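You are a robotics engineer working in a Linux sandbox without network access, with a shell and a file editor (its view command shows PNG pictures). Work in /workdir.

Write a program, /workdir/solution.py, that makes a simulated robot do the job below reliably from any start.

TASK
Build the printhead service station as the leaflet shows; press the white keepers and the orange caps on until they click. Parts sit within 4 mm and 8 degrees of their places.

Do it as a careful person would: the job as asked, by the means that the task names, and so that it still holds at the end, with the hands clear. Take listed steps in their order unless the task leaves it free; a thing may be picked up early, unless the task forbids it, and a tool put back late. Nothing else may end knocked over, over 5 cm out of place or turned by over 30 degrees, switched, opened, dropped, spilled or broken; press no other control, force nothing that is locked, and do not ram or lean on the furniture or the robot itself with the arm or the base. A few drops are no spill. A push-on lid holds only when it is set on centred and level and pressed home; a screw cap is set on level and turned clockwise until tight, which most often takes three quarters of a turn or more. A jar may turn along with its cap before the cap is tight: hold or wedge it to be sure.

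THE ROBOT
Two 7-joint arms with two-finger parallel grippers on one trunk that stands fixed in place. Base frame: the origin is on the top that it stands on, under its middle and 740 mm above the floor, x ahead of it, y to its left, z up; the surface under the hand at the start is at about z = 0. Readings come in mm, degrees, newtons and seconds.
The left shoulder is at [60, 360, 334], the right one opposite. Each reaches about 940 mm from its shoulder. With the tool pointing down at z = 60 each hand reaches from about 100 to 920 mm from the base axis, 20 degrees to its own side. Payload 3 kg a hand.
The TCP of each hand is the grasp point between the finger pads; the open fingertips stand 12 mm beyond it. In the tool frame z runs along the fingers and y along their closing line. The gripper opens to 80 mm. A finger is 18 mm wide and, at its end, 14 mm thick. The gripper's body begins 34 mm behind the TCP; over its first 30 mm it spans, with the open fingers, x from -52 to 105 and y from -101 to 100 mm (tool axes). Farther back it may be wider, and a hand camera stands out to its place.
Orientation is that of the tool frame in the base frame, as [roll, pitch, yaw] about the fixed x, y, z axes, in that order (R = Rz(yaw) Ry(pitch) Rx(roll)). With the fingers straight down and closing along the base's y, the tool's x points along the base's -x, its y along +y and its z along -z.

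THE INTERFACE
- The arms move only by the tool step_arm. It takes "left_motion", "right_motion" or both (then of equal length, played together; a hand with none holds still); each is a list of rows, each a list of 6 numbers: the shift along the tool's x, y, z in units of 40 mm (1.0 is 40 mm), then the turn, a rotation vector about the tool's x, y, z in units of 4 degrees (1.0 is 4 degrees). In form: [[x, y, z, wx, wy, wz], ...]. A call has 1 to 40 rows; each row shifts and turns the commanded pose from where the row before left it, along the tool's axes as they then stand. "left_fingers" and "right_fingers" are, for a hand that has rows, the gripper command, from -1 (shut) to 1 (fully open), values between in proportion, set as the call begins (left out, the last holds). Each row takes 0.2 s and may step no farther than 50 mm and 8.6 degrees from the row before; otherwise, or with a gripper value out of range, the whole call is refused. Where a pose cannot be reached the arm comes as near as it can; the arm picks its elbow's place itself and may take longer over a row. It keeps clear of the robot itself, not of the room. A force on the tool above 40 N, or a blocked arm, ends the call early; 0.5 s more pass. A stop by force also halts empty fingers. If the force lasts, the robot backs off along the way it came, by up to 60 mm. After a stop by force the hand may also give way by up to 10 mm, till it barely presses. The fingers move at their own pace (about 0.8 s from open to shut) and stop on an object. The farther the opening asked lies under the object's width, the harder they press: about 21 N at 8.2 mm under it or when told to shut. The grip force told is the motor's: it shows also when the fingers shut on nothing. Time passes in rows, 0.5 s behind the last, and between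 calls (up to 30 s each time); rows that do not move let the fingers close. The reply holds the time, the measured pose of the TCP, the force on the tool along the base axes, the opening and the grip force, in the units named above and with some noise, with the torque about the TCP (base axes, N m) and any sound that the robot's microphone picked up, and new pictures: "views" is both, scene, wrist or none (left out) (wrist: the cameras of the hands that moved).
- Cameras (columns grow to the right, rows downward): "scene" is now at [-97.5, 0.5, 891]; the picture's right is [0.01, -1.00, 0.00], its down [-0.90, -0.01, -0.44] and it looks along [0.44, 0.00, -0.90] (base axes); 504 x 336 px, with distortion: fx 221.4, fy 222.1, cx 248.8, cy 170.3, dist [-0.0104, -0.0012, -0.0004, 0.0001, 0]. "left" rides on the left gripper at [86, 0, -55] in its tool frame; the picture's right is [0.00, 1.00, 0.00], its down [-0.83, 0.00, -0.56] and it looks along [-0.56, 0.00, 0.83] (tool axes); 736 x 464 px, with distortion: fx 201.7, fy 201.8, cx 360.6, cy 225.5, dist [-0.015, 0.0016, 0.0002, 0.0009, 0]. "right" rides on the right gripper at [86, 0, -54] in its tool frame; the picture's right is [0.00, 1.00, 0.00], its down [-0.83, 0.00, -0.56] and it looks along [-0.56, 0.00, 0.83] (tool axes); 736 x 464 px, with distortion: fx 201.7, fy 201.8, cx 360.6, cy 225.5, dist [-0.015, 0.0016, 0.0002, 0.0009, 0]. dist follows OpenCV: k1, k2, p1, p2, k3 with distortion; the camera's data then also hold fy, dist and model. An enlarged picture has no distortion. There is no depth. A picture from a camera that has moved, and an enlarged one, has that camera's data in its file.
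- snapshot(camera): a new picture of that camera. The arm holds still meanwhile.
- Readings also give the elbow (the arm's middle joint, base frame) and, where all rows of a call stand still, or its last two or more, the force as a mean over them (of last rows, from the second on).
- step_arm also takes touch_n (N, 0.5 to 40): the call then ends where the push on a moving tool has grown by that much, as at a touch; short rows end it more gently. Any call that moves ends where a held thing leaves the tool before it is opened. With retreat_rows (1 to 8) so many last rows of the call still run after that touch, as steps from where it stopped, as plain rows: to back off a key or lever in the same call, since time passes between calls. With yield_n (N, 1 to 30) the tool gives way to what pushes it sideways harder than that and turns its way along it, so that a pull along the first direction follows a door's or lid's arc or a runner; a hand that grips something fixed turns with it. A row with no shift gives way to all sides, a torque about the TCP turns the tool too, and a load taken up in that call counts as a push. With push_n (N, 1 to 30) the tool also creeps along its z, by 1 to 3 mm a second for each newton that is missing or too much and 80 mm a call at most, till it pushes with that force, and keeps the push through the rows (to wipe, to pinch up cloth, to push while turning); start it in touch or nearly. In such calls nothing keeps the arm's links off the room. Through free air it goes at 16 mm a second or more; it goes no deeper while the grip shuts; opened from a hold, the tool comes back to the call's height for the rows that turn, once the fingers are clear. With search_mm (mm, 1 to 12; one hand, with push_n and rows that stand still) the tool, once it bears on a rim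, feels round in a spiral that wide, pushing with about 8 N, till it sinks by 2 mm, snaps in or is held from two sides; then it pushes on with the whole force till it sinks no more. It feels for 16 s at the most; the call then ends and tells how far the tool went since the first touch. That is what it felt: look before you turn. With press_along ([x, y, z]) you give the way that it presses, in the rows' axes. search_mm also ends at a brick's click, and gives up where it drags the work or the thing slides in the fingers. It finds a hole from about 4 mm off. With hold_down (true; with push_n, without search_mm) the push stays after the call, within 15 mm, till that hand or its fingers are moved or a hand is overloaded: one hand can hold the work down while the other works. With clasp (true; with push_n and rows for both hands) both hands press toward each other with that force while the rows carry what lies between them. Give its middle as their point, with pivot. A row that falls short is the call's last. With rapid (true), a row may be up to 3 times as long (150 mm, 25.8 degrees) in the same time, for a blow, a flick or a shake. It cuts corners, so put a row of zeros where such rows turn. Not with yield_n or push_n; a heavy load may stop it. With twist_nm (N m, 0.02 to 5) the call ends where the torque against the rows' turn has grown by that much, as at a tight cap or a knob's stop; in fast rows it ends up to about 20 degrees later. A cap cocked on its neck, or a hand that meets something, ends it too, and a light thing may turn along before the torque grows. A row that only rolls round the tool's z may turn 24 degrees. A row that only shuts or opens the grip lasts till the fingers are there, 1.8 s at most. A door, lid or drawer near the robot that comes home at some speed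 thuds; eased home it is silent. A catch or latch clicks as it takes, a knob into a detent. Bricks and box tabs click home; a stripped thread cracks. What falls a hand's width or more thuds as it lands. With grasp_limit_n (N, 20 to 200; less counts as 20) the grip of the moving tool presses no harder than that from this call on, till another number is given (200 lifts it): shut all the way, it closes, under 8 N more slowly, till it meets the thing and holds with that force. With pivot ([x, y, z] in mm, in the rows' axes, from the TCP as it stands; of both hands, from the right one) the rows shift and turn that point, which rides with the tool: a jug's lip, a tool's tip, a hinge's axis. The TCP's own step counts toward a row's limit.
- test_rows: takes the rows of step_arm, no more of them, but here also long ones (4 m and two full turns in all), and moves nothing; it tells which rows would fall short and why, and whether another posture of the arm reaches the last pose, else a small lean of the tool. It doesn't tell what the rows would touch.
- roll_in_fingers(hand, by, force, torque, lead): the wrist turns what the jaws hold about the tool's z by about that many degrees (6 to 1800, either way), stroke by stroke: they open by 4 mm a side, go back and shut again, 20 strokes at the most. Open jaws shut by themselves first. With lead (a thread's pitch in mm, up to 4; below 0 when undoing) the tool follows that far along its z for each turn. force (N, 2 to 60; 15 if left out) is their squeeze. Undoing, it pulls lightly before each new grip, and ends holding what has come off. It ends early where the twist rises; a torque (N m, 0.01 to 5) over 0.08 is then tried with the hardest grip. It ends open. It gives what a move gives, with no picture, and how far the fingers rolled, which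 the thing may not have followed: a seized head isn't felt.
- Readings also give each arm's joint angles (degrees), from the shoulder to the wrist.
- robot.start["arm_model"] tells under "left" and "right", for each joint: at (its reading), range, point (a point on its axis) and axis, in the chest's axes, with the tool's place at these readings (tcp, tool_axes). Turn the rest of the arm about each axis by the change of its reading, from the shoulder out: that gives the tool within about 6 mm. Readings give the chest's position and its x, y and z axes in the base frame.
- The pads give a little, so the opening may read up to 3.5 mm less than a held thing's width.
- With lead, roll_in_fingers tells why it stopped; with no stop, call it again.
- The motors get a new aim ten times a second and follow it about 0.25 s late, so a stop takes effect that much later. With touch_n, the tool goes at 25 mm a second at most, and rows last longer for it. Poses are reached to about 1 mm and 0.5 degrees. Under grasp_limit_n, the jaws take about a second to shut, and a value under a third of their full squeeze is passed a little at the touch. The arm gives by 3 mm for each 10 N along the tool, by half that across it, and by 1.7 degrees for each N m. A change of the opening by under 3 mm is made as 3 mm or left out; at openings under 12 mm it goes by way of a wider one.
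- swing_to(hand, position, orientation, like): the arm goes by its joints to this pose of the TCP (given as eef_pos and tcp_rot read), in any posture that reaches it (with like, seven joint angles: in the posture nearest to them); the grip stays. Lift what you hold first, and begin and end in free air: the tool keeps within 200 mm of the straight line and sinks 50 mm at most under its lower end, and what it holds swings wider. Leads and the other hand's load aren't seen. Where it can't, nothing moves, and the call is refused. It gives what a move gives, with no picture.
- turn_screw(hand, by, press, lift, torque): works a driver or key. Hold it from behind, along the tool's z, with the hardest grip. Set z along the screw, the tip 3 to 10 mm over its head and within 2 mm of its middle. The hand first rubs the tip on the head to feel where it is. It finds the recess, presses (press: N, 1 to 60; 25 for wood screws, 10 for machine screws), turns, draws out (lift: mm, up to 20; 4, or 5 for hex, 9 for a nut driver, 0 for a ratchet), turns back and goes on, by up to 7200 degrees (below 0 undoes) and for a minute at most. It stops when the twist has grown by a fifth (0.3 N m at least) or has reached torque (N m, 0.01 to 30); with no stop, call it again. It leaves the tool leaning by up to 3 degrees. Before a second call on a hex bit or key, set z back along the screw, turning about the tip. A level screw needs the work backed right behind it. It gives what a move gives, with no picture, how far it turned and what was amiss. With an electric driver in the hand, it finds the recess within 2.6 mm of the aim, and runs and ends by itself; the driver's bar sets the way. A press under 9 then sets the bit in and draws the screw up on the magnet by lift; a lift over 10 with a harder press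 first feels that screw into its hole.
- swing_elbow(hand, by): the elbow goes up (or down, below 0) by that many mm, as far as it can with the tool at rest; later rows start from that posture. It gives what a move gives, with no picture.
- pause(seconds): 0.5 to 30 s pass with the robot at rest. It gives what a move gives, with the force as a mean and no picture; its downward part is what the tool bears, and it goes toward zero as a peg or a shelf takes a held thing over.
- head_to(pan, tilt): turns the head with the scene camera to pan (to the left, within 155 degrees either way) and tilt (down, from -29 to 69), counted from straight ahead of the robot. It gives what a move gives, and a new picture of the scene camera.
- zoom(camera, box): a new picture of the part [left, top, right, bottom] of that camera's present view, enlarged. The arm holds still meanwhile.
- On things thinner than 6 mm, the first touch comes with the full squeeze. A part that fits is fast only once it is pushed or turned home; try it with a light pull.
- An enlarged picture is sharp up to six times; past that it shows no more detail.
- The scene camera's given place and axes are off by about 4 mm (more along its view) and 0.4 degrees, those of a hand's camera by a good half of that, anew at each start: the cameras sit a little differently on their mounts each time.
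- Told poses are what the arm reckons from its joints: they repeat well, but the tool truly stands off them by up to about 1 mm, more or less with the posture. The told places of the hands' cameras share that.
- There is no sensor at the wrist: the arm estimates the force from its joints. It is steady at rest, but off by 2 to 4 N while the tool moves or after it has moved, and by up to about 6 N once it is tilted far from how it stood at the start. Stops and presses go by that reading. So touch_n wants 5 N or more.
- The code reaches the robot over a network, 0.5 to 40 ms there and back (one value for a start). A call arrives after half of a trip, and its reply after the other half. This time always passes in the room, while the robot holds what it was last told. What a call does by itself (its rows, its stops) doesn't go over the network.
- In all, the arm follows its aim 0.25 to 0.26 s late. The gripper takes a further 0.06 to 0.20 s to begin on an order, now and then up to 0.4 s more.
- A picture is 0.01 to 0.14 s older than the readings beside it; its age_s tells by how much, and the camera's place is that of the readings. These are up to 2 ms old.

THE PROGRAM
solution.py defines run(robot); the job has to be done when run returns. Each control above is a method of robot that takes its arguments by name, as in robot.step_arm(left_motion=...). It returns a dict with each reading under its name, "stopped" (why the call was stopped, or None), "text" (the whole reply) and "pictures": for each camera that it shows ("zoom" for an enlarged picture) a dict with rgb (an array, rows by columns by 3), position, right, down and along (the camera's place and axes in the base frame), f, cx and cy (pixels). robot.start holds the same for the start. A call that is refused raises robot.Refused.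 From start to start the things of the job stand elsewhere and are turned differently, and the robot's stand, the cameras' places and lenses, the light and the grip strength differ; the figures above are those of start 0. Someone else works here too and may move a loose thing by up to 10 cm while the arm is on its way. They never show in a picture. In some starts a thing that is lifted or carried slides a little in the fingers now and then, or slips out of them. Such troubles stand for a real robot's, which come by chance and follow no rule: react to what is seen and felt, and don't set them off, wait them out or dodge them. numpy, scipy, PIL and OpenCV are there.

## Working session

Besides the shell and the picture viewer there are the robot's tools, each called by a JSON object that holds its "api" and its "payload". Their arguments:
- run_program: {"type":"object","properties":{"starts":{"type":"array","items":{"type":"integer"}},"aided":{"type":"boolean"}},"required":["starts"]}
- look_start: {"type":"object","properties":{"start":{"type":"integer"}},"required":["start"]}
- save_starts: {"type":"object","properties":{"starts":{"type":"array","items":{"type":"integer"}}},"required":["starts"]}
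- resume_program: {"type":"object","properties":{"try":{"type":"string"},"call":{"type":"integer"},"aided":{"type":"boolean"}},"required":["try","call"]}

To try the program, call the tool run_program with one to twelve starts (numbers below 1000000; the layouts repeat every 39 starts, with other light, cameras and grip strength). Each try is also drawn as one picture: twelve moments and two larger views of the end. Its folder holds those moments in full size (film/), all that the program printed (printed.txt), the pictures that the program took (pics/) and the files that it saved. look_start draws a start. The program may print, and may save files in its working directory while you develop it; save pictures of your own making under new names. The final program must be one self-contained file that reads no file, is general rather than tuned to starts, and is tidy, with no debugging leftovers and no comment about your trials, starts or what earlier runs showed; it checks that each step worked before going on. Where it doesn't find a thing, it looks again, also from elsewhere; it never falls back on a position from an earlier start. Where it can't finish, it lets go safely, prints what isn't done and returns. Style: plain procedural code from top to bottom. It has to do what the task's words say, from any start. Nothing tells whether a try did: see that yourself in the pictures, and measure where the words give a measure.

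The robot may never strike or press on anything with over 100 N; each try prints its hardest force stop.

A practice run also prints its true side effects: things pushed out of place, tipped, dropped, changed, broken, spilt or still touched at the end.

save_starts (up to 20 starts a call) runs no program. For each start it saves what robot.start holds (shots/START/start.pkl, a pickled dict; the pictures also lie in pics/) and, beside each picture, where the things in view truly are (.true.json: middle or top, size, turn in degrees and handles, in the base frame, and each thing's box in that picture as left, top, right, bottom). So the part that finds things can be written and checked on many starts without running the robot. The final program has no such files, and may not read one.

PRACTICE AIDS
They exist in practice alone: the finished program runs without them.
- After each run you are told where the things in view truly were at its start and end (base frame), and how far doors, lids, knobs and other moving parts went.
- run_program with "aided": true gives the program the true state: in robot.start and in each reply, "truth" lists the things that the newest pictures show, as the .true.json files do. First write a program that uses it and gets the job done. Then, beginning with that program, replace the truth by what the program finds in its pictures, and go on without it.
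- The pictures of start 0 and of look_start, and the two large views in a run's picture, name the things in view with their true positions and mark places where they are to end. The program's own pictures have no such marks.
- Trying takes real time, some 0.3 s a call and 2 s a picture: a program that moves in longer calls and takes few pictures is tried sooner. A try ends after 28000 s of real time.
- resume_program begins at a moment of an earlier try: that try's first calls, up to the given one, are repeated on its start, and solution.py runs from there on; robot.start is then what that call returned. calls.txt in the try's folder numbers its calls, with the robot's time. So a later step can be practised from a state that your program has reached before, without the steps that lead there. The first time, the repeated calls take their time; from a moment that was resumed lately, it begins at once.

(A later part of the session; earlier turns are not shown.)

```bash
cd /workdir; cat src/b_arm.py src/c_edges.py
```

```text
# ---------------------------------------------------------------- the arms' kinematics


def read_arm(reading, hand):
    """The arm's joint axes in the base frame and balls that cover its links, in the posture that the model is told for."""
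    model, chest = reading["arm_model"][hand], frame(reading["chest axes"], reading["chest position"])
    point, axis = apply(chest, model["point"]), unit(np.array(model["axis"]) @ chest[:3, :3].T)
    tool = chest @ frame(model["tool_axes"], model["tcp"])
    shoulder, elbow, wrist = point[1], point[3], point[4]
    forearm = axis[4] * np.sign(axis[4] @ (elbow - wrist))
    bulge = -np.sign(shoulder[1]) * 85 * axis[5]
    balls = [*((0, shoulder - [0, 0, drop], 57) for drop in (60, 120, 180)),
             *((0, shoulder + aside * axis[1], 56) for aside in (-73, 0, 73)),
             *((2, shoulder + part * (point[2] - shoulder), 57) for part in (0.3, 0.55, 0.8)),
             *((2, elbow + aside * axis[3], 57) for aside in (-55, 55)),
             *((4, wrist + up * forearm, 56) for up in (200, 260, 320)),
             *((4, wrist + up * forearm + bulge, radius) for up, radius in ((0, 47), (65, 42), (130, 38))),
             (5, wrist, 53), *((5, apply(tool, [0, 0, z]), 47) for z in (-240, -195)),
             (6, apply(tool, [0, 0, -145]), 48), *((6, apply(tool, [x, 0, -125]), 30) for x in (-55, 55)),
             *((6, apply(tool, [0, y, -68]), 36) for y in (-72, -36, 0, 36, 72)),
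             (6, apply(tool, [75, 0, -75]), 34), (6, apply(tool, [-32, 0, -60]), 28),
             *((6, apply(tool, [0, y, -8]), 22) for y in (-45, 0, 45))]
    link, centre, radius = (np.array(column) for column in zip(*balls))
    limits = np.array(model["range"])
    limits[5, 0] = 3  # the wrist is never bent backwards
    return dict(at=np.array(model["at"]), range=limits, point=point, axis=axis, tool=tool,
                link=link, centre=np.c_[centre, np.ones(len(link))], radius=radius, in_hand=np.arange(len(link)) >= len(link) - 10)


def joint_motion(arm, joint, radians):
    cross = np.cross(np.eye(3), arm["axis"][joint])
    angle = np.asarray(radians)[..., None, None]
    motion = np.zeros(angle.shape[:-2] + (4, 4)) + np.eye(4)
    motion[..., :3, :3] += np.sin(angle) * cross + (1 - np.cos(angle)) * cross @ cross
    motion[..., :3, 3] = arm["point"][joint] - motion[..., :3, :3] @ arm["point"][joint]
    return motion


def link_motions(arm, postures):
    """How each of the seven links has moved from the model's posture."""
    turns = np.radians(postures - arm["at"])
    motions = itertools.accumulate((joint_motion(arm, k, turns[..., k]) for k in range(7)), np.matmul)
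    return np.stack(list(motions), axis=-3)


def tool_in(arm, postures):
    return link_motions(arm, postures)[..., 6, :, :] @ arm["tool"]


def angle_about(axis, first, second):
    return np.arctan2(np.cross(first, second) @ axis, (first * second).sum(-1) - (first @ axis) * (second @ axis))


def two_turns(outer, inner, first, second, branch):
    """The turns about two square axes, the inner one first, that carry one vector onto the other."""
    with np.errstate(invalid="ignore"):
        aside = branch * np.sqrt((first ** 2).sum(-1) - (second @ outer) ** 2 - (first @ inner) ** 2)
    between = np.outer(second @ outer, outer) + np.outer(first @ inner, inner) + np.outer(aside, np.cross(outer, inner))
    return angle_about(outer, between, second), angle_about(inner, first, between)


def postures_for(arm, tool):
    """Joint angles within range that give this tool pose, for the last joint in steps of three degrees."""
    point, axis = arm["point"], arm["axis"]
    last = np.radians(np.arange(*arm["range"][6], 3.0) - arm["at"][6])
    q7, wrist_branch, shoulder_branch = (grid.ravel() for grid in np.meshgrid(last, (-1, 1), (-1, 1)))
    sixth = tool @ inverse(arm["tool"]) @ joint_motion(arm, 6, -q7)
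    shoulder = apply(inverse(sixth), point[1]) - point[4]
    upper, fore = (v - (v @ axis[3]) * axis[3] for v in (point[1] - point[3], point[4] - point[3]))
    with np.errstate(invalid="ignore"):
        inside = np.arccos((upper @ upper + fore @ fore - (shoulder ** 2).sum(-1)) / (2 * np.linalg.norm(upper) * np.linalg.norm(fore)))
    q4 = angle_about(axis[3], fore, upper) - inside
    q5, q6 = two_turns(axis[4], axis[5], shoulder, apply(joint_motion(arm, 3, -q4), point[1]) - point[4], wrist_branch)
    third = (sixth @ joint_motion(arm, 5, -q6) @ joint_motion(arm, 4, -q5) @ joint_motion(arm, 3, -q4))[:, :3, :3]
    q1, q2 = two_turns(axis[0], axis[1], np.tile(axis[2], (len(q7), 1)), third @ axis[2], shoulder_branch)
    rest = (joint_motion(arm, 1, -q2) @ joint_motion(arm, 0, -q1))[:, :3, :3] @ third
    q3 = angle_about(axis[2], axis[3], rest @ axis[3])
    middle = arm["range"].mean(axis=1)
    postures = (np.degrees(np.stack([q1, q2, q3, q4, q5, q6, q7], axis=1)) + arm["at"] - middle + 180) % 360 - 180 + middle
    return postures[joint_room(arm, postures) > 0]


def joint_room(arm, postures):
    return np.minimum(postures - arm["range"][:, 0], arm["range"][:, 1] - postures).min(axis=-1)


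def ball_centres(arm, postures):
    return np.einsum("...bij,bj->...bi", link_motions(arm, postures)[..., arm["link"], :3, :], arm["centre"])


def posture_of(world, hand):
    return np.array(world["now"][hand + "_joint angles"])


def tool_of(world, hand):
    pose = shift(*world["now"][hand + "_eef_pos"])
    pose[:3, :3] = Rotation.from_euler("xyz", world["now"][hand + "_tcp_rot"], degrees=True).as_matrix()
    return pose


def other_hand(hand):
    return HANDS[hand == "left"]


def side_of(hand):
    return 1 if hand == "left" else -1


# ---------------------------------------------------------------- keeping clear


def surroundings(world, without=None):
    things = [blocks_of(thing) for thing in world["things"] if thing is not without and thing is not world["held"]]
    return np.concatenate([world["room"], *things])


def obstacles(world, without=None):
    return np.concatenate([STAND, KEEP_OUT, surroundings(world, without)])


def clearance(world, hand, postures, blocks, with_hand=True):
    """The least gap in each posture between the arm and the bench, the blocks, its own foot and the other arm."""
    arm, other = world["arms"][hand], world["arms"][other_hand(hand)]
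    centres, radius = ball_centres(arm, postures), arm["radius"]
    loose = (arm["link"] > 0) & (with_hand | ~arm["in_hand"])
    room = np.minimum(point_gaps(centres[:, loose], blocks), centres[:, loose, 2]) - radius[loose]
    front, foot = arm["link"] > 3, arm["link"] == 0
    own = np.linalg.norm(centres[:, front, None] - centres[:, None, foot], axis=3) - radius[front, None] - radius[foot] - 16
    beside = ball_centres(other, world["other posture"][hand])
    mutual = np.linalg.norm(centres[:, :, None] - beside, axis=3) - radius[:, None] - other["radius"] - 15
    return np.minimum(room.min(axis=1), np.minimum(own.min(axis=(1, 2)), mutual.min(axis=(1, 2))))


def strain(world, hand, postures, blocks):
    """How awkward each posture is: little room to things and to the joints' ends, a twisted arm."""
    gap, room = clearance(world, hand, postures, blocks, with_hand=False), joint_room(world["arms"][hand], postures)
    cost = 150 / np.maximum(gap + 5, 1) + 80 / (room + 2) + np.abs(postures) @ [0.02, 0.01, 0.04, 0, 0.03, 0, 0]
    return np.where((gap > 2) & (room > 1.5), cost, np.inf)


def stances(world, hand, tool, opening, blocks, back=0 * UP):
    """Postures, so far back from the tool pose, from which the arm can come straight to it, with their costs."""
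    arm, pieces = world["arms"][hand], tool @ hand_blocks(opening)
    gaps = block_gaps(pieces, blocks)
    if gaps.min() < 0.3 or lowest(pieces) < 0.5 or block_gaps(shift(*back) @ pieces, blocks).min() < min(gaps.min(), 4):
        return np.zeros((0, 7)), np.zeros(0)
    low, high = postures_for(arm, tool), postures_for(arm, shift(*back) @ tool)
    if not len(low) or not len(high):
        return np.zeros((0, 7)), np.zeros(0)
    apart = np.linalg.norm(high[:, None] - low, axis=2)
    below = np.argmin(apart, axis=1)
    costs = (strain(world, hand, high, blocks) + strain(world, hand, low, blocks)[below]) / 2 + 0.2 * apart.min(axis=1)
    usable = np.isfinite(costs) & (apart.min(axis=1) < 10 + 0.7 * back[2])
    for posture in world["unreached"][hand]:
        usable &= np.abs(high - posture).max(axis=1) > 12
    return high[usable], costs[usable] + 40 / (gaps[:6].min() + 1) + 80 / (gaps[6:].min() + 1)


def best_stance(choices, start):
    postures, costs = choices
    if not len(costs):
        return np.inf, None
    costs = costs + 0.04 * np.abs(postures - start).max(axis=1)
    return costs.min(), postures[np.argmin(costs)]


def berth(world, hand, postures):
    """The least gap in each posture between the arm, with what it carries, and the bench or the things on it."""
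    arm, blocks, hull = world["arms"][hand], surroundings(world), hand_blocks(80)
    if world["held"]:
        hull = np.r_[hull, blocks_of(dict(world["held"], pose=world["held"]["hold"]["grip"]))]
    corners = apply(tool_in(arm, postures), apply(hull, CUBE).reshape(-1, 3))
    points, radius = np.concatenate([ball_centres(arm, postures), corners], axis=1), np.pad(arm["radius"], (0, corners.shape[1]))
    return (np.minimum(point_gaps(points, blocks), points[..., 2]) - radius).min(axis=1)


def swing_is_clear(world, hand, first, second, ends, margin):
    """Whether the swing keeps off the robot and gives things a wide berth, which may narrow towards the ends of the whole way."""
    arm, way = world["arms"][hand], np.linspace(first, second, int(np.abs(second - first).max() / 3) + 3)
    places = tool_in(arm, way)[:, :3, 3]
    stray = np.linalg.norm(places - np.linspace(places[0], places[-1], len(way)), axis=1).max()
    floor = min(places[0, 2], places[-1, 2])
    if stray > 160 or places[:, 2].min() < max(floor - 30, min(floor - 3, 90)):
        return False
    gaps = clearance(world, hand, way, np.r_[STAND, KEEP_OUT])
    allowed = berth(world, hand, ends) - 2 + margin / 120 * np.linalg.norm(places[:, None] - tool_in(arm, ends)[:, :3, 3], axis=2)
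    return gaps.min() >= min(margin, gaps[0] - 1, gaps[-1] - 1) and (berth(world, hand, way) >= np.minimum(allowed.min(axis=1), 2.5 * margin)).all()


def plan_swings(world, hand, goal, barred):
    """Postures on a clear way to the goal, each reached from the one before by an even turn of all joints."""
    arm, blocks, start = world["arms"][hand], obstacles(world), posture_of(world, hand)
    nodes, verdicts = [start, goal, world["other posture"][other_hand(hand)], *world["trail"][hand][-5:-1]], {}
    for rise, spread, margin in ((50, 12, 18), (130, 20, 14), (220, 30, 10), (300, 30, 8), (90, 45, 8), (170, 45, 6)):
        for end, way in itertools.product((start, goal), (UP, np.array([1, 0, 0.3]))):
            aside = postures_for(arm, shift(*rise * way) @ tool_in(arm, end))
            gaps = clearance(world, hand, aside, blocks) if len(aside) else np.zeros(0)
            nodes += sorted(aside[gaps > 4], key=lambda posture: np.linalg.norm(posture - end))[:1]
            nodes += list(RANDOM.permutation(aside[gaps > 25])[:6 * (rise > 50)])
        tries = start + RANDOM.random((400, 1)) * (goal - start) + RANDOM.normal(0, spread, (400, 7))
        tries = tries[(joint_room(arm, tries) > 3) & (tool_in(arm, tries)[:, 2, 3] > 110)]
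        nodes += list(tries[clearance(world, hand, tries, blocks) > 25][:25]) if len(tries) else []
        lengths = 40 + np.linalg.norm((np.array(nodes)[:, None] - nodes) * [1, 1.5, 1, 1.5, 0.7, 1, 0.3], axis=2)
        verdicts = {pair: True for pair, clear in verdicts.items() if clear}
        for _ in range(250):
            before = dijkstra(lengths, indices=1, return_predecessors=True)[1]
            if before[0] < 0:
                break
            route = [0]
            while route[-1] != 1:
                route.append(before[route[-1]])
            for pair in zip(route, route[1:]):
                first, second = nodes[pair[0]], nodes[pair[1]]
                refused = any(np.abs(np.r_[first, second] - swing).max() < 3 for swing in barred)
                if not verdicts.get(pair) and (refused or not swing_is_clear(world, hand, first, second, np.array([start, goal]), margin)):
                    lengths[pair], lengths[pair[::-1]] = 0, 0
                    break
                verdicts[pair] = True
            else:
                return [nodes[k] for k in route[1:]]
    return None


# ---------------------------------------------------------------- fitting shapes to the edges in pictures

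EDGE_STEP = 0.35


def project(view, points):
    seen = apply(inverse(view["eye"]), points)
    return view["f"] * seen[..., :2] / np.maximum(seen[..., 2:], 1.0) + view["centre"]


def rays_through(view, pixels):
    flat = (np.asarray(pixels, float) - view["centre"]) / view["f"]
    return unit(np.concatenate([flat, np.ones_like(flat[..., :1])], axis=-1) @ view["eye"][:3, :3].T)


def on_level(view, pixels, height):
    rays, eye = rays_through(view, pixels), view["eye"][:3, 3]
    return eye + rays * (height - eye[2]) / np.minimum(rays[..., 2:], -1e-3)


def in_picture(view, pixels, border):
    rows, columns = view["rgb"].shape[:2]
    return ((pixels >= border) & (pixels <= np.array([columns, rows]) - 1 - border)).all(axis=-1)


def across(view, points, directions):
    along = unit(project(view, points + 0.01 * unit(directions)) - project(view, points))
    return along[:, ::-1] * [1, -1]


def sample(image, pixels):
    pixels = pixels.astype(np.float32)
    return cv2.remap(image, pixels[..., 0], pixels[..., 1], cv2.INTER_LINEAR, borderMode=cv2.BORDER_REPLICATE)


def visible_edges(view, shape, pose, others):
    """Points (in the shape's frame) on those of its edges that show past the other shapes, with their directions."""
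    eye = view["eye"][:3, 3]
    ends = shape["points"][shape["edges"]]
    facing = np.einsum("eij,ej->ei", shape["normals"], apply(inverse(pose), eye) - ends[:, 0]) > 0
    sharp = np.einsum("ej,ej->e", shape["normals"][:, 0], shape["normals"][:, 1]) < 0.9
    ends = ends[(facing[:, 0] != facing[:, 1]) | (facing[:, 0] & sharp)]
    length = np.linalg.norm(np.diff(project(view, apply(pose, ends)), axis=1)[:, 0], axis=1)
    counts = np.clip(np.ceil(length / np.clip(length.sum() / 150, 3, 9)), 1, 150).astype(int)
    directions = np.repeat(ends[:, 1] - ends[:, 0], counts, axis=0)
    part = np.concatenate([(np.arange(n) + 0.5) / n for n in counts])
    points = np.repeat(ends[:, 0], counts, axis=0) + part[:, None] * directions
    keep = in_picture(view, project(view, apply(pose, points)), 4)
    points, directions = points[keep], directions[keep]
    placed = apply(pose, points)
    pixels, normals = project(view, placed), across(view, placed, directions @ pose[:3, :3].T)
    distance = np.linalg.norm(placed - eye, axis=1)
    (one, one_normal), (two, two_normal) = (cast(shape, pose, eye, rays_through(view, pixels + side * normals))
                                            for side in (-0.3, 0.3))
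    slack = 0.3 + 2 * distance / view["f"]
    folded = (np.einsum("ij,ij->i", one_normal, two_normal) < 0.9) & (np.minimum(one, two) > distance - slack)
    stepped = (np.maximum(one, two) > distance + 2 * slack) & (np.minimum(one, two) > distance - slack - 2)
    keep = folded | stepped
    for other, other_pose in others:
        for side in (-3, 3):
            keep &= cast(other, other_pose, eye, rays_through(view, pixels + side * normals))[0] > distance - 0.5
    return points[keep], directions[keep]


def edge_candidates(view, pixels, normals, reach):
    """Offsets and clearness (0 to 1) of the picture's edges along each normal."""
    offsets = np.arange(-reach - 2.0, reach + 3.0)
    line = pixels[:, None] + offsets[None, :, None] * normals[:, None]
    tangent = (normals[:, ::-1] * [1, -1])[:, None]
    profile = sum(sample(view["tone"], line + k * tangent) for k in (-2, 0, 2)) / 3
    slope = np.linalg.norm(profile[:, 2:] - profile[:, :-2], axis=2)
    before, middle, after = slope[:, :-2], slope[:, 1:-1], slope[:, 2:]
    bend = np.minimum(before - 2 * middle + after, -1e-6)
    clear = np.where((middle > before) & (middle >= after), middle ** 3 / (middle ** 3 + EDGE_STEP ** 3), 0.0)
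    return offsets[2:-2] + np.clip(0.5 * (before - after) / bend, -1, 1), clear * np.sqrt(np.minimum(middle / (4 * EDGE_STEP), 1))


def edge_terms(views, edges_in, pose, spread):
    """For the model's edge points: how a step of the pose moves them, and the picture's edges near them."""
    found = []
    for view in views:
        points, directions = edges_in(view, pose)
        if len(points):
            pixels, normals = project(view, apply(pose, points)), across(view, apply(pose, points), directions @ pose[:3, :3].T)
            slopes = [((project(view, apply(nudged(pose, step), points)) - pixels) * normals).sum(axis=1) / 0.01
                      for step in 0.01 * np.eye(6)]
            found.append((view, pixels, normals, np.transpose(slopes)))
    if not found:
        return None
    slopes = np.concatenate([entry[3] for entry in found])
    reach = int(np.clip(2.5 * np.linalg.norm(slopes * spread, axis=1).max(), 6, 90))
    offsets, clear = zip(*(edge_candidates(*entry[:3], reach) for entry in found))
    return slopes, np.concatenate(offsets), np.concatenate(clear)


def search_step(slopes, clear, spread):
    """The step, of many tried within the spread, that brings the most model points onto edges."""
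    reach = clear.shape[1] // 2
    blur = max(1.2, reach / 14)
    kernel = np.exp(-0.5 * (np.subtract.outer(np.arange(2 * reach + 1), np.arange(2 * reach + 1)) / blur) ** 2)
    chosen = np.arange(0, len(slopes), len(slopes) // 300 + 1)
    support = np.pad((clear[chosen, :, None] * kernel).max(axis=1), ((0, 0), (1, 1)))
    steps = RANDOM.normal(0, 1, (5000, 6))
    columns = np.clip(np.rint(steps * spread @ slopes[chosen].T).astype(int) + reach + 1, 0, 2 * reach + 2)
    scores = support[np.arange(len(chosen)), columns].mean(axis=1) - 0.002 * (steps ** 2).sum(axis=1)
    return steps[np.argmax(scores)] * spread, blur


def fit_edges(views, edges_in, start, spread):
    """The pose near the start whose edges best match the pictures, and the share of its edges that were found."""
    pose, spread, share = start, np.array(spread, float), 0.0
    for stage in range(3):
        terms = edge_terms(views, edges_in, pose, spread * (stage == 0))
        if terms is None:
            return start, 0.0
        slopes, offsets, clear = terms
        step, blur = search_step(slopes, clear, spread) if stage == 0 else (np.zeros(6), 1.2)
        for width in (1.5 * blur, blur, blur, 1.5, 1.0):
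            weights = clear * np.exp(-0.5 * ((offsets - (slopes @ step)[:, None]) / width) ** 2)
            support = weights.sum(axis=1)
            targets = (weights * offsets).sum(axis=1) / np.maximum(support, 1e-9)
            trust = support / (support + 0.15)
            weighted = slopes.T * trust / (3 * width) ** 2
            step = np.linalg.solve(weighted @ slopes + np.diag(spread ** -2.0),
                                   weighted @ targets - step_between(start, pose) / spread ** 2)
            share = trust.mean()
        pose = nudged(pose, step)
    return pose, share


def fit_shape(view, shape, start, spread, others):
    return fit_edges([view], lambda seen, pose: visible_edges(seen, shape, pose, others), start, spread)
```

```bash
cd /workdir; cat src/d_move.py src/f_plan.py
```

```text
# ---------------------------------------------------------------- moving and looking


def call(world, method, **arguments):
    reply = getattr(world["robot"], method)(**arguments)
    world["now"].update(reply)
    world["clicks"] += "snap" in reply["text"]
    return reply


def rows_between(start, goal, stride):
    step = step_between(start, goal)
    count = int(np.ceil(max(np.linalg.norm(step[:3]) / stride, np.linalg.norm(step[3:]) / 6, 1)))
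    return [np.r_[step[:3] @ axes / 40 / count, step[3:] @ axes / 4 / count].tolist()
            for axes in (nudged(start, step * k / count)[:3, :3] for k in range(count))]


def in_reach(world, hand, goal):
    rows = rows_between(world["aim"][hand], goal, 25)[:40]
    return "fall short" not in world["robot"].test_rows(**{hand + "_motion": rows})["text"]


def glide(world, hand, goal, stride=25.0, **options):
    """Moves the tool straight to the goal; tells whether it got there."""
    rows = rows_between(world["aim"][hand], goal, stride)
    for first in range(0, len(rows), 40):
        if call(world, "step_arm", **{hand + "_motion": rows[first:first + 40]}, **options)["stopped"]:
            break
    arrived = not world["now"]["stopped"] and near(tool_of(world, hand), goal, 4, 2)
    world["aim"][hand] = goal if arrived else tool_of(world, hand)
    return arrived


def set_fingers(world, hand, opening, **options):
    command = float(np.clip(opening / 40 - 1, -1, 1))
    call(world, "step_arm", **{hand + "_motion": [[0.0] * 6] * 3, hand + "_fingers": command}, **options)


def open_wide(world, hand):
    if world["now"][hand + "_width"] < 75:
        set_fingers(world, hand, 80)


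def stands_as(world, hand, posture):
    """Whether the arm's links are about where the posture has them."""
    now, wanted = ball_centres(world["arms"][hand], np.array([posture_of(world, hand), posture]))
    return np.linalg.norm(now - wanted, axis=1).max() < 50


def swing(world, hand, goal):
    """Brings the arm to the posture by a clear way; tells whether it got there."""
    arm, barred = world["arms"][hand], []
    for _ in range(6):
        route = plan_swings(world, hand, goal, barred) if sum((swung[7:] == goal).all() for swung in barred) < 3 else None
        if route is None:
            break
        hops = [(posture, node) for before, node in zip([posture_of(world, hand), *route], route)
                for posture in np.linspace(before, node, int(np.abs(node - before).max() / 90) + 2)[1:]]
        for posture, node in hops:
            tool = tool_in(arm, posture)
            angles = Rotation.from_matrix(tool[:3, :3]).as_euler("xyz", degrees=True)
            try:
                call(world, "swing_to", hand=hand, position=tool[:3, 3].tolist(), orientation=angles.tolist(), like=posture.tolist())
            except world["robot"].Refused:
                barred.append(np.r_[posture_of(world, hand), node])
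                break
            if world["now"]["stopped"]:
                world["aim"][hand] = tool_of(world, hand)
                return False
            world["aim"][hand] = tool
            world["trail"][hand].append(posture)
            if not stands_as(world, hand, posture):
                break
        else:
            return True
    world["unreached"][hand].append(goal)
    return False


def swing_to_pose(world, hand, tool):
    choices = stances(world, hand, tool, 80, obstacles(world))
    posture = best_stance(choices, posture_of(world, hand))[1]
    return posture is not None and swing(world, hand, posture)


def parking_posture(arm, hand):
    postures = postures_for(arm, shift(430, 520 * side_of(hand), 330) @ pointing_down(180 + 20 * side_of(hand)))
    return postures[np.argmin(np.abs(postures[:, [0, 2, 4]]).sum(axis=1))]


def is_parked(world, hand):
    return stands_as(world, hand, world["other posture"][other_hand(hand)])


def park(world, hand):
    """Puts the arm aside, where it leaves the bench to the other one."""
    return is_parked(world, hand) or swing(world, hand, world["other posture"][other_hand(hand)])


def enlarge(world, hand, box):
    picture = call(world, "zoom", camera=hand, box=[float(edge) for edge in box])["pictures"]["zoom"]
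    tool = frame([picture["right"], picture["down"], picture["along"]], picture["position"]) @ inverse(MOUNT)
    tool[:3, 3] = (tool[:3, 3] + world["now"][hand + "_eef_pos"]) / 2
    return dict(rgb=picture["rgb"], tone=cv2.GaussianBlur(np.sqrt(picture["rgb"].astype(np.float32) + 4), (0, 0), 0.9),
                hand=hand, tool=tool, eye=tool @ world["mount"][hand], f=picture["f"],
                centre=np.array([picture["cx"], picture["cy"]]), opening=world["now"][hand + "_width"],
                postures={each: posture_of(world, each) for each in HANDS})


def look(world, hand, points, margin):
    """An enlarged picture from the hand's camera that holds the points, with a margin in mm round them."""
    lens = world["robot"].start["pictures"][hand]
    whole = np.array(lens["rgb"].shape[1::-1], float)
    camera = dict(eye=tool_of(world, hand) @ world["mount"][hand], f=lens["f"], centre=np.array([lens["cx"], lens["cy"]]))
    pixels = project(camera, (np.reshape(points, (-1, 1, 3)) + margin * np.r_[np.eye(3), -np.eye(3)]).reshape(-1, 3))
    half = whole / 2 * np.clip((np.ptp(pixels, axis=0) / whole).max(), 1 / 6, 0.7)
    middle = np.clip((pixels.min(axis=0) + pixels.max(axis=0)) / 2, half, whole - half)
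    return enlarge(world, hand, np.r_[middle - half, middle + half])


def finger_edges(view, pose):
    """Points on the fingers' sharp edges, in the frame of the camera as it should sit."""
    lines = np.concatenate([(FINGER_LINES + [0, view["opening"] / 2, 0]) * [1, side, 1] for side in (-1, 1)])
    lines = apply(inverse(MOUNT), lines)
    points = np.concatenate([np.linspace(first, second, 16)[1:-1] for first, second in lines])
    keep = in_picture(view, project(view, apply(pose, points)), 5)
    return points[keep], np.repeat(lines[:, 1] - lines[:, 0], 14, axis=0)[keep]


def calibrate_camera(world, hand):
    """Finds how the camera sits on its mount from where it sees the open fingers; tells whether they were found."""
    views = [dict(look(world, hand, apply(tool_of(world, hand), [0, side * 48, -3]), 19), eye=MOUNT) for side in (-1, 1)]
    pose, share = fit_edges(views, finger_edges, MOUNT, [2.5, 2.5, 2.5, 0.25, 0.25, 0.25])
    world["mount"][hand] = MOUNT @ inverse(pose) @ MOUNT
    note('calibrated', step_between(MOUNT, world['mount'][hand]), share)
    return share > 0.7


def make_world(robot):
    arms = {hand: read_arm(robot.start, hand) for hand in HANDS}
    world = dict(robot=robot, now=dict(robot.start), arms=arms, things=[], held=None, mount=dict.fromkeys(HANDS, MOUNT),
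                 room=leaflet_blocks(shift(445), 700), bench=(-700, 700), mishaps=0, clicks=0, dismissed=[], stale=True, dragged=False)
    world["bench tint"], world["trail"], world["unreached"] = {}, {hand: [] for hand in HANDS}, {hand: [] for hand in HANDS}
    world["aim"] = {hand: tool_of(world, hand) for hand in HANDS}
    world["other posture"] = {other_hand(hand): parking_posture(arms[hand], hand) for hand in HANDS}
    return world


def leaflet_blocks(foot, width):
    """The leaning leaflet, from the middle of its lower edge, and the wall behind it."""
    return foot @ np.array([spin(y=35) @ block(0, 60, -width / 2, width / 2, 0, 330), block(195, 300, -1500, 1500, 0, 1500)])


# ---------------------------------------------------------------- choosing grasps and places

HOVER = 65
TILTS = (0, 8, -8, 16, -16, 24, -24, 34, -32, 42)
# Grasps for parts close to an obstacle: (tilt, mm towards the camera, mm up).
CRAMPED = [(-32, 6, 0), (42, -6, 0), (52, 0, 3), (52, -6, 3)]
# Makeshift grasps, just to lift a part out of a tight place: with the pads' corners, or turned so far from its faces.
CORNERS, SKEWS = [(55, -6, 3), (55, -10, 3), (55, -14, 3)], (0, 15, -15, 30, -30)
PAD = np.array([(x, 0, z) for x in range(-8, 9, 2) for z in range(-5, 12, 2)])
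APPROACH_PLAY, RELEASE_PLAY = 10.0, 4.0
# Where the empty chassis can be gripped, by its well or a rim: (x, y, the hand's heading, width).
HANDLES = [(-86, 0, 0, 58.8), (-86, 0, 90, 42.8), *((x, y, 0, 2.7) for x in (30, 70) for y in (-38.5, 38.5))]


def grasps(thing, makeshift=False):
    """Ways to take the part where it rests, as (cost, tool pose, width), the cheapest first."""
    kind, pose = KINDS[thing["kind"]], thing["pose"]
    heights = apply(pose, kind["shape"]["points"])[:, 2]
    hold = apply(pose, [0, 0, kind["hold"] if is_upright(thing) else 0.62 * kind["size"][2]])
    if not is_upright(thing):
        hold[2] = max(middle_of(thing)[2], heights.max() - 8)
    if kind["round"] and abs(pose[2, 2]) > 0.99:
        closings = [(heading, 0) for heading in np.arange(0, 360, 22.5)]
    else:
        closings = [(heading_of(pose[:, k]) + side, k) for k in range(3) for side in (-90, 90) if abs(pose[2, k]) < 0.5 and kind["size"][k] < 70]
    leans = [*itertools.product(TILTS, (0, -5, 5), (0, 3))] if is_perched(thing) else [(tilt, 0, 0) for tilt in TILTS] + CRAMPED
    options = []
    for (heading, k), (tilt, aside, up), skew in itertools.product(closings, leans + CORNERS * makeshift, SKEWS if makeshift else [0]):
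        across_it = np.ptp(corners_of(thing) @ spin(z=heading)[:3, 0])
        width = kind["size"][k] * np.cos(np.radians(skew)) + min(across_it, 40) * np.sin(np.radians(abs(skew)))
        centre = hold + (middle_of(thing) - hold) @ pose[:3, k] * pose[:3, k]
        tool = shift(*centre) @ pointing_down(heading + skew, tilt) @ shift(aside, 0, -6)
        tool[2, 3] += max(max(heights.min() + 1, hold[2] - 6) + up - lowest(tool @ FINGER[0]), 0.8 - lowest(tool @ PALM))
        covered = (point_gaps(apply(tool, PAD), blocks_of(thing)) < 0.1).sum()
        if width < 70 and covered >= 5 and block_gaps(tool @ PALM, blocks_of(thing)).min() > 1:
            cost = 1.2 * abs(tilt) + 20 * (k == 2) + 6 * abs(aside) + 10 * up + round(10 * abs(pose[2, k])) * 10 + abs(skew)
            options.append((cost, tool, width))
    return sorted(options, key=lambda option: option[0])


def gripped(thing, tool):
    """The part's pose in the tool's frame once the fingers have squared and centred it."""
    kind = KINDS[thing["kind"]]
    grip = inverse(tool) @ thing["pose"] @ shift(z=kind["size"][2] / 2)
    k = np.argmax(np.abs(grip[1, :3]))
    closing = grip[:3, :3] @ (grip[1, :3] * ([1, 1, 0] if kind["round"] and k < 2 else np.eye(3)[k]))
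    return nudged(grip, np.r_[0, -grip[1, 3], 0, turn_onto(closing, [0, 1, 0])]) @ shift(z=-kind["size"][2] / 2)


def set_downs(kind, grip):
    """For a part held so: the quarter turns that it would still lack once set down, with the tool's tilt for that."""
    for axis, sign in itertools.product(range(3), (1, -1)):
        up = sign * grip[:3, axis]
        exact = np.degrees(np.arctan2(up[0], -up[2]))
        tilt = np.clip(exact, min(TILTS), max(TILTS))
        if abs(up[1]) < 0.2 and abs(exact - tilt) < 19 and (axis == 2 or not KINDS[kind]["round"] or axis == np.argmin(np.abs(grip[1, :2]))):
            yield (1 - sign if axis == 2 else 1), tilt


def free_spots(world, hand, without=None):
    """A few places on the bench, far from other things, easy for the hand to reach and not far from the chassis."""
    spots = np.array([(x, y, 8) for x in range(200, 481, 20) for y in range(-440, 441, 20)], float)
    room = point_gaps(spots, obstacles(world, without))
    shoulder = np.linalg.norm(spots[:, :2] - world["arms"][hand]["point"][1, :2], axis=1)
    costs = (np.maximum(100 - room, 0) + 0.4 * np.maximum(np.abs(shoulder - 470) - 60, 0)
             + 0.1 * np.linalg.norm(spots - world["things"][0]["pose"][:3, 3], axis=1))
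    chosen = []
    for k in np.argsort(costs):
        if room[k] > 45 and all(np.linalg.norm(spots[k] - spot) > 90 for spot in chosen):
            chosen.append(spots[k])
    return [spot[:2] for spot in chosen[:4]]


def settled(kind, pose):
    """Where a part comes to rest that is let go on the bench nearly level."""
    k = np.argmax(np.abs(pose[2, :3]))
    turn = spin(*turn_onto(pose[:3, k] * np.sign(pose[2, k]), [0, 0, 1])) @ shift(*-pose[:3, 3]) @ pose
    return resting(kind, turn, *middle_of(dict(kind=kind, pose=pose))[:2])


def along_fingers(tool):
    """The way back along the fingers, for each mm of height."""
    return tool[:3, 2] / tool[2, 2]


def priced(world, hand, tool, way, opening, blocks, start):
    """The cost and the posture of hovering that way back from the tool pose."""
    key = hand, opening, (np.r_[tool.ravel(), way].round(2) + 0.0).tobytes()
    if key not in world["stances"]:
        world["stances"][key] = stances(world, hand, tool, opening, blocks, HOVER * way)
    return best_stance(world["stances"][key], start)


def plan_seating(world, thing, seat, hold, start):
    """The best way to bring a part that is held so into its seat."""
    blocks, best = obstacles(world, thing), None
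    for turn in np.arange(0, 360, 22.5) if KINDS[thing["kind"]]["round"] else (0, 180):
        goal = seat @ spin(z=turn)
        tool = world["things"][0]["pose"] @ goal @ inverse(hold["grip"])
        cost, posture = priced(world, hold["hand"], tool, UP, hold["width"] + RELEASE_PLAY, blocks, start)
        if posture is not None and (best is None or cost < best["cost"]):
            best = dict(cost=cost, tool=tool, posture=posture, goal=goal)
    return best


def plan_set_down(world, thing, seat, hold, start, turns_left):
    """A way to put a part that is held so on the bench, so many turns from upright, where the next move can take it."""
    blocks, kind, grip = obstacles(world, thing), thing["kind"], hold["grip"]
    turns = [pointing_down(heading, tilt) for left, tilt in set_downs(kind, grip) if left == turns_left for heading in range(0, 360, 30)]
    for spot in free_spots(world, hold["hand"], thing):
        options = []
        for turn in turns:
            tool = resting(kind, turn @ grip, *spot) @ inverse(grip)
            tool[2, 3] += np.clip(0.8 - lowest(tool @ hand_blocks(hold["width"])), 0, 2.5)
            cost, posture = priced(world, hold["hand"], tool, along_fingers(tool), hold["width"] + APPROACH_PLAY, blocks, start)
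            if posture is not None and block_gaps(tool @ grip @ KINDS[kind]["blocks"], blocks).min() > 20:
                options.append(dict(cost=cost, tool=tool, way=along_fingers(tool), posture=posture))
        for option in sorted(options, key=lambda option: option["cost"])[:4]:
            later = dict(thing, pose=settled(kind, option["tool"] @ grip), failed=[])
            future = dict(world, things=[later if other is thing else other for other in world["things"]], held=None)
            if seat is None or plan_move(future, later, seat, turns_left - 1):
                return option
    return None


def plan_release(world, thing, seat, hold, start, turns_left):
    """The release of a held part: in its seat for turns_left below zero, or else on the bench."""
    if turns_left < 0:
        release = plan_seating(world, thing, seat, hold, start)
    else:
        release = plan_set_down(world, thing, seat, hold, start, turns_left)
    return release and {**release, "turns left": turns_left}


def has_failed(thing, hand, tool):
    return any(hand == other and near(tool, failed, 15 if is_perched(thing) else 2.5, 6) for other, failed in thing["failed"])


def plan_move(world, thing, seat, turns_left, makeshift=False):
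    """The best grasp and release that take the part to its seat, or to a rest with so many turns to go."""
    if turns_left < 0 and thing["pose"][2, 2] < 0.9:
        return None
    blocks, best = obstacles(world, thing), None
    for extra, group in itertools.groupby(grasps(thing, makeshift), key=lambda grasp: grasp[0]):
        picks = []
        if best and extra + 35 > best[0]:
            break
        for (_, tool, width), hand in itertools.product(group, HANDS):
            hold = dict(hand=hand, width=width, grip=gripped(thing, tool), tool=tool, way=UP if is_perched(thing) else along_fingers(tool))
            if not has_failed(thing, hand, tool) and (turns_left < 0 or turns_left in dict(set_downs(thing["kind"], hold["grip"]))):
                cost, hold["posture"] = priced(world, hand, tool, hold["way"], width + APPROACH_PLAY, blocks, posture_of(world, hand))
                if hold["posture"] is not None:
                    picks.append((cost + extra + 8 * (not is_parked(world, other_hand(hand))), hold))
        for cost, hold in sorted(picks, key=lambda pick: pick[0])[:None if turns_left < 0 else 2]:
            if best and cost + (15 if turns_left < 0 else 35) > best[0]:
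                break
            release = plan_release(world, thing, seat, hold, hold["posture"], turns_left)
            if release and (best is None or cost + release["cost"] < best[0]):
                best = cost + release["cost"], hold, release
    return best and best[1:]


def plan_transfer(world, thing, seat):
    """The move that brings the part nearest to its seat, or else one that just lifts it out to a free spot."""
    world["stances"] = {}
    plans = (plan_move(world, thing, seat, turns_left) for turns_left in range(-(seat is not None), 3))
    return next(filter(None, plans), None) or plan_move(world, thing, None, round(1 - thing["pose"][2, 2]), makeshift=True)


def plan_slide(world, thing, seat):
    """A way to slide a part under the shut fingertips, from where it cannot be taken to where it can."""
    blocks, top = obstacles(world, thing), np.r_[middle_of(thing)[:2], corners_of(thing)[:, 2].max()]
    room, presses, world["stances"] = min(block_gaps(blocks_of(thing), blocks).min(), 8) - 1, [], {}
    for hand, heading, tilt in itertools.product(HANDS, range(0, 360, 15), TILTS[:5]):
        tool = shift(*top) @ pointing_down(heading, tilt) @ shift(9 * np.sign(tilt), 0, -12)
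        cost, posture = priced(world, hand, tool, along_fingers(tool), 0, blocks, posture_of(world, hand))
        if posture is not None and not has_failed(thing, hand, tool):
            presses.append(dict(cost=cost + 3 * abs(tilt), hand=hand, posture=posture, tool=tool))
    ways = [far * spin(z=heading)[:3, 0] for heading in range(0, 360, 30) for far in (20, 40, 60)]
    ways = [way for way in ways if all(block_gaps(shift(*part * way) @ blocks_of(thing), blocks).min() > room for part in np.linspace(0.2, 1, 5))]
    for way in sorted(ways, key=lambda way: 0.3 * abs(top[0] + way[0] - 330) - point_gaps(top + way, blocks))[:12]:
        later = dict(thing, pose=shift(*way) @ thing["pose"], failed=[])
        for press in sorted(presses, key=lambda press: press["cost"])[:6]:
            tools = [shift(*part * way) @ press["tool"] for part in np.linspace(0.2, 1, 5)]
            if all(block_gaps(tool @ hand_blocks(0)[6:], blocks).min() > 6 * k / 4 and len(stances(world, press["hand"], tool, 0, blocks)[1])
                   for k, tool in enumerate(tools)):
                if plan_transfer(dict(world, things=[later if other is thing else other for other in world["things"]]), later, seat):
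                    return dict(press, way=way)
                break
    return None


def seats_in_reach(world, pose, limit):
    """Whether each part can be brought to its seat below this cost, with room to spare, were the chassis at the pose."""
    things = [dict(kind=kind, pose=pose @ seat) for kind, seat in [("chassis", shift()), *STEPS]]
    while len(things) > 1:
        thing, world["stances"] = things.pop(), {}
        blocks = np.concatenate([obstacles(dict(world, things=things)), *(drum(*foot, 106, 155, 16) for foot in FEET)])
        if not any(extra + priced(world, hand, tool, UP, width + RELEASE_PLAY, blocks, posture_of(world, hand))[0] < limit
                   for extra, tool, width in grasps(thing) if extra + 20 < limit for hand in HANDS):
            return False
    return True


def plan_drag(world):
    """A way to slide the empty chassis a little, to where its seats are in reach."""
    chassis = world["things"][0]
    blocks, pose = obstacles(world, chassis), chassis["pose"]
    room = min(block_gaps(blocks_of(chassis), blocks).min(), 12) - 1
    steps = [np.r_[far * spin(z=heading)[:3, 0], 0, 0, turn] for far in (20, 40) for heading in range(0, 360, 30) for turn in (0, -10, 10, -20, 20)]
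    for limit, step in itertools.product((60, 85), sorted(steps, key=lambda step: np.linalg.norm(step * [1, 1, 0, 0, 0, 2]))):
        poses, options = [nudged(pose, part * step) for part in np.linspace(0, 1, 5)], []
        if any(block_gaps(at @ KINDS["chassis"]["blocks"], blocks).min() < room for at in poses) or not seats_in_reach(world, poses[-1], limit):
            continue
        world["stances"] = {}
        for hand, (x, y, heading, width), side, tilt in itertools.product(HANDS, HANDLES, (0, 180), (0, 16, -16)):
            hold = shift(x, y) @ pointing_down(heading + side, tilt) @ shift(z=-12)
            hold[2, 3] += FLOOR + 2 - lowest(hold @ FINGER[0])
            cost, posture = priced(world, hand, pose @ hold, UP, width + APPROACH_PLAY, blocks, posture_of(world, hand))
            if posture is not None:
                cost += abs(tilt) + 20 * (width < 10) + max(priced(world, hand, at @ hold, UP, width + APPROACH_PLAY, blocks, posture)[0] for at in poses)
                options.append(dict(cost=cost, hand=hand, posture=posture, width=width, grip=inverse(hold), end=poses[-1] @ hold))
        if any(np.isfinite(option["cost"]) for option in options):
            return min(options, key=lambda option: option["cost"])
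    return None
```

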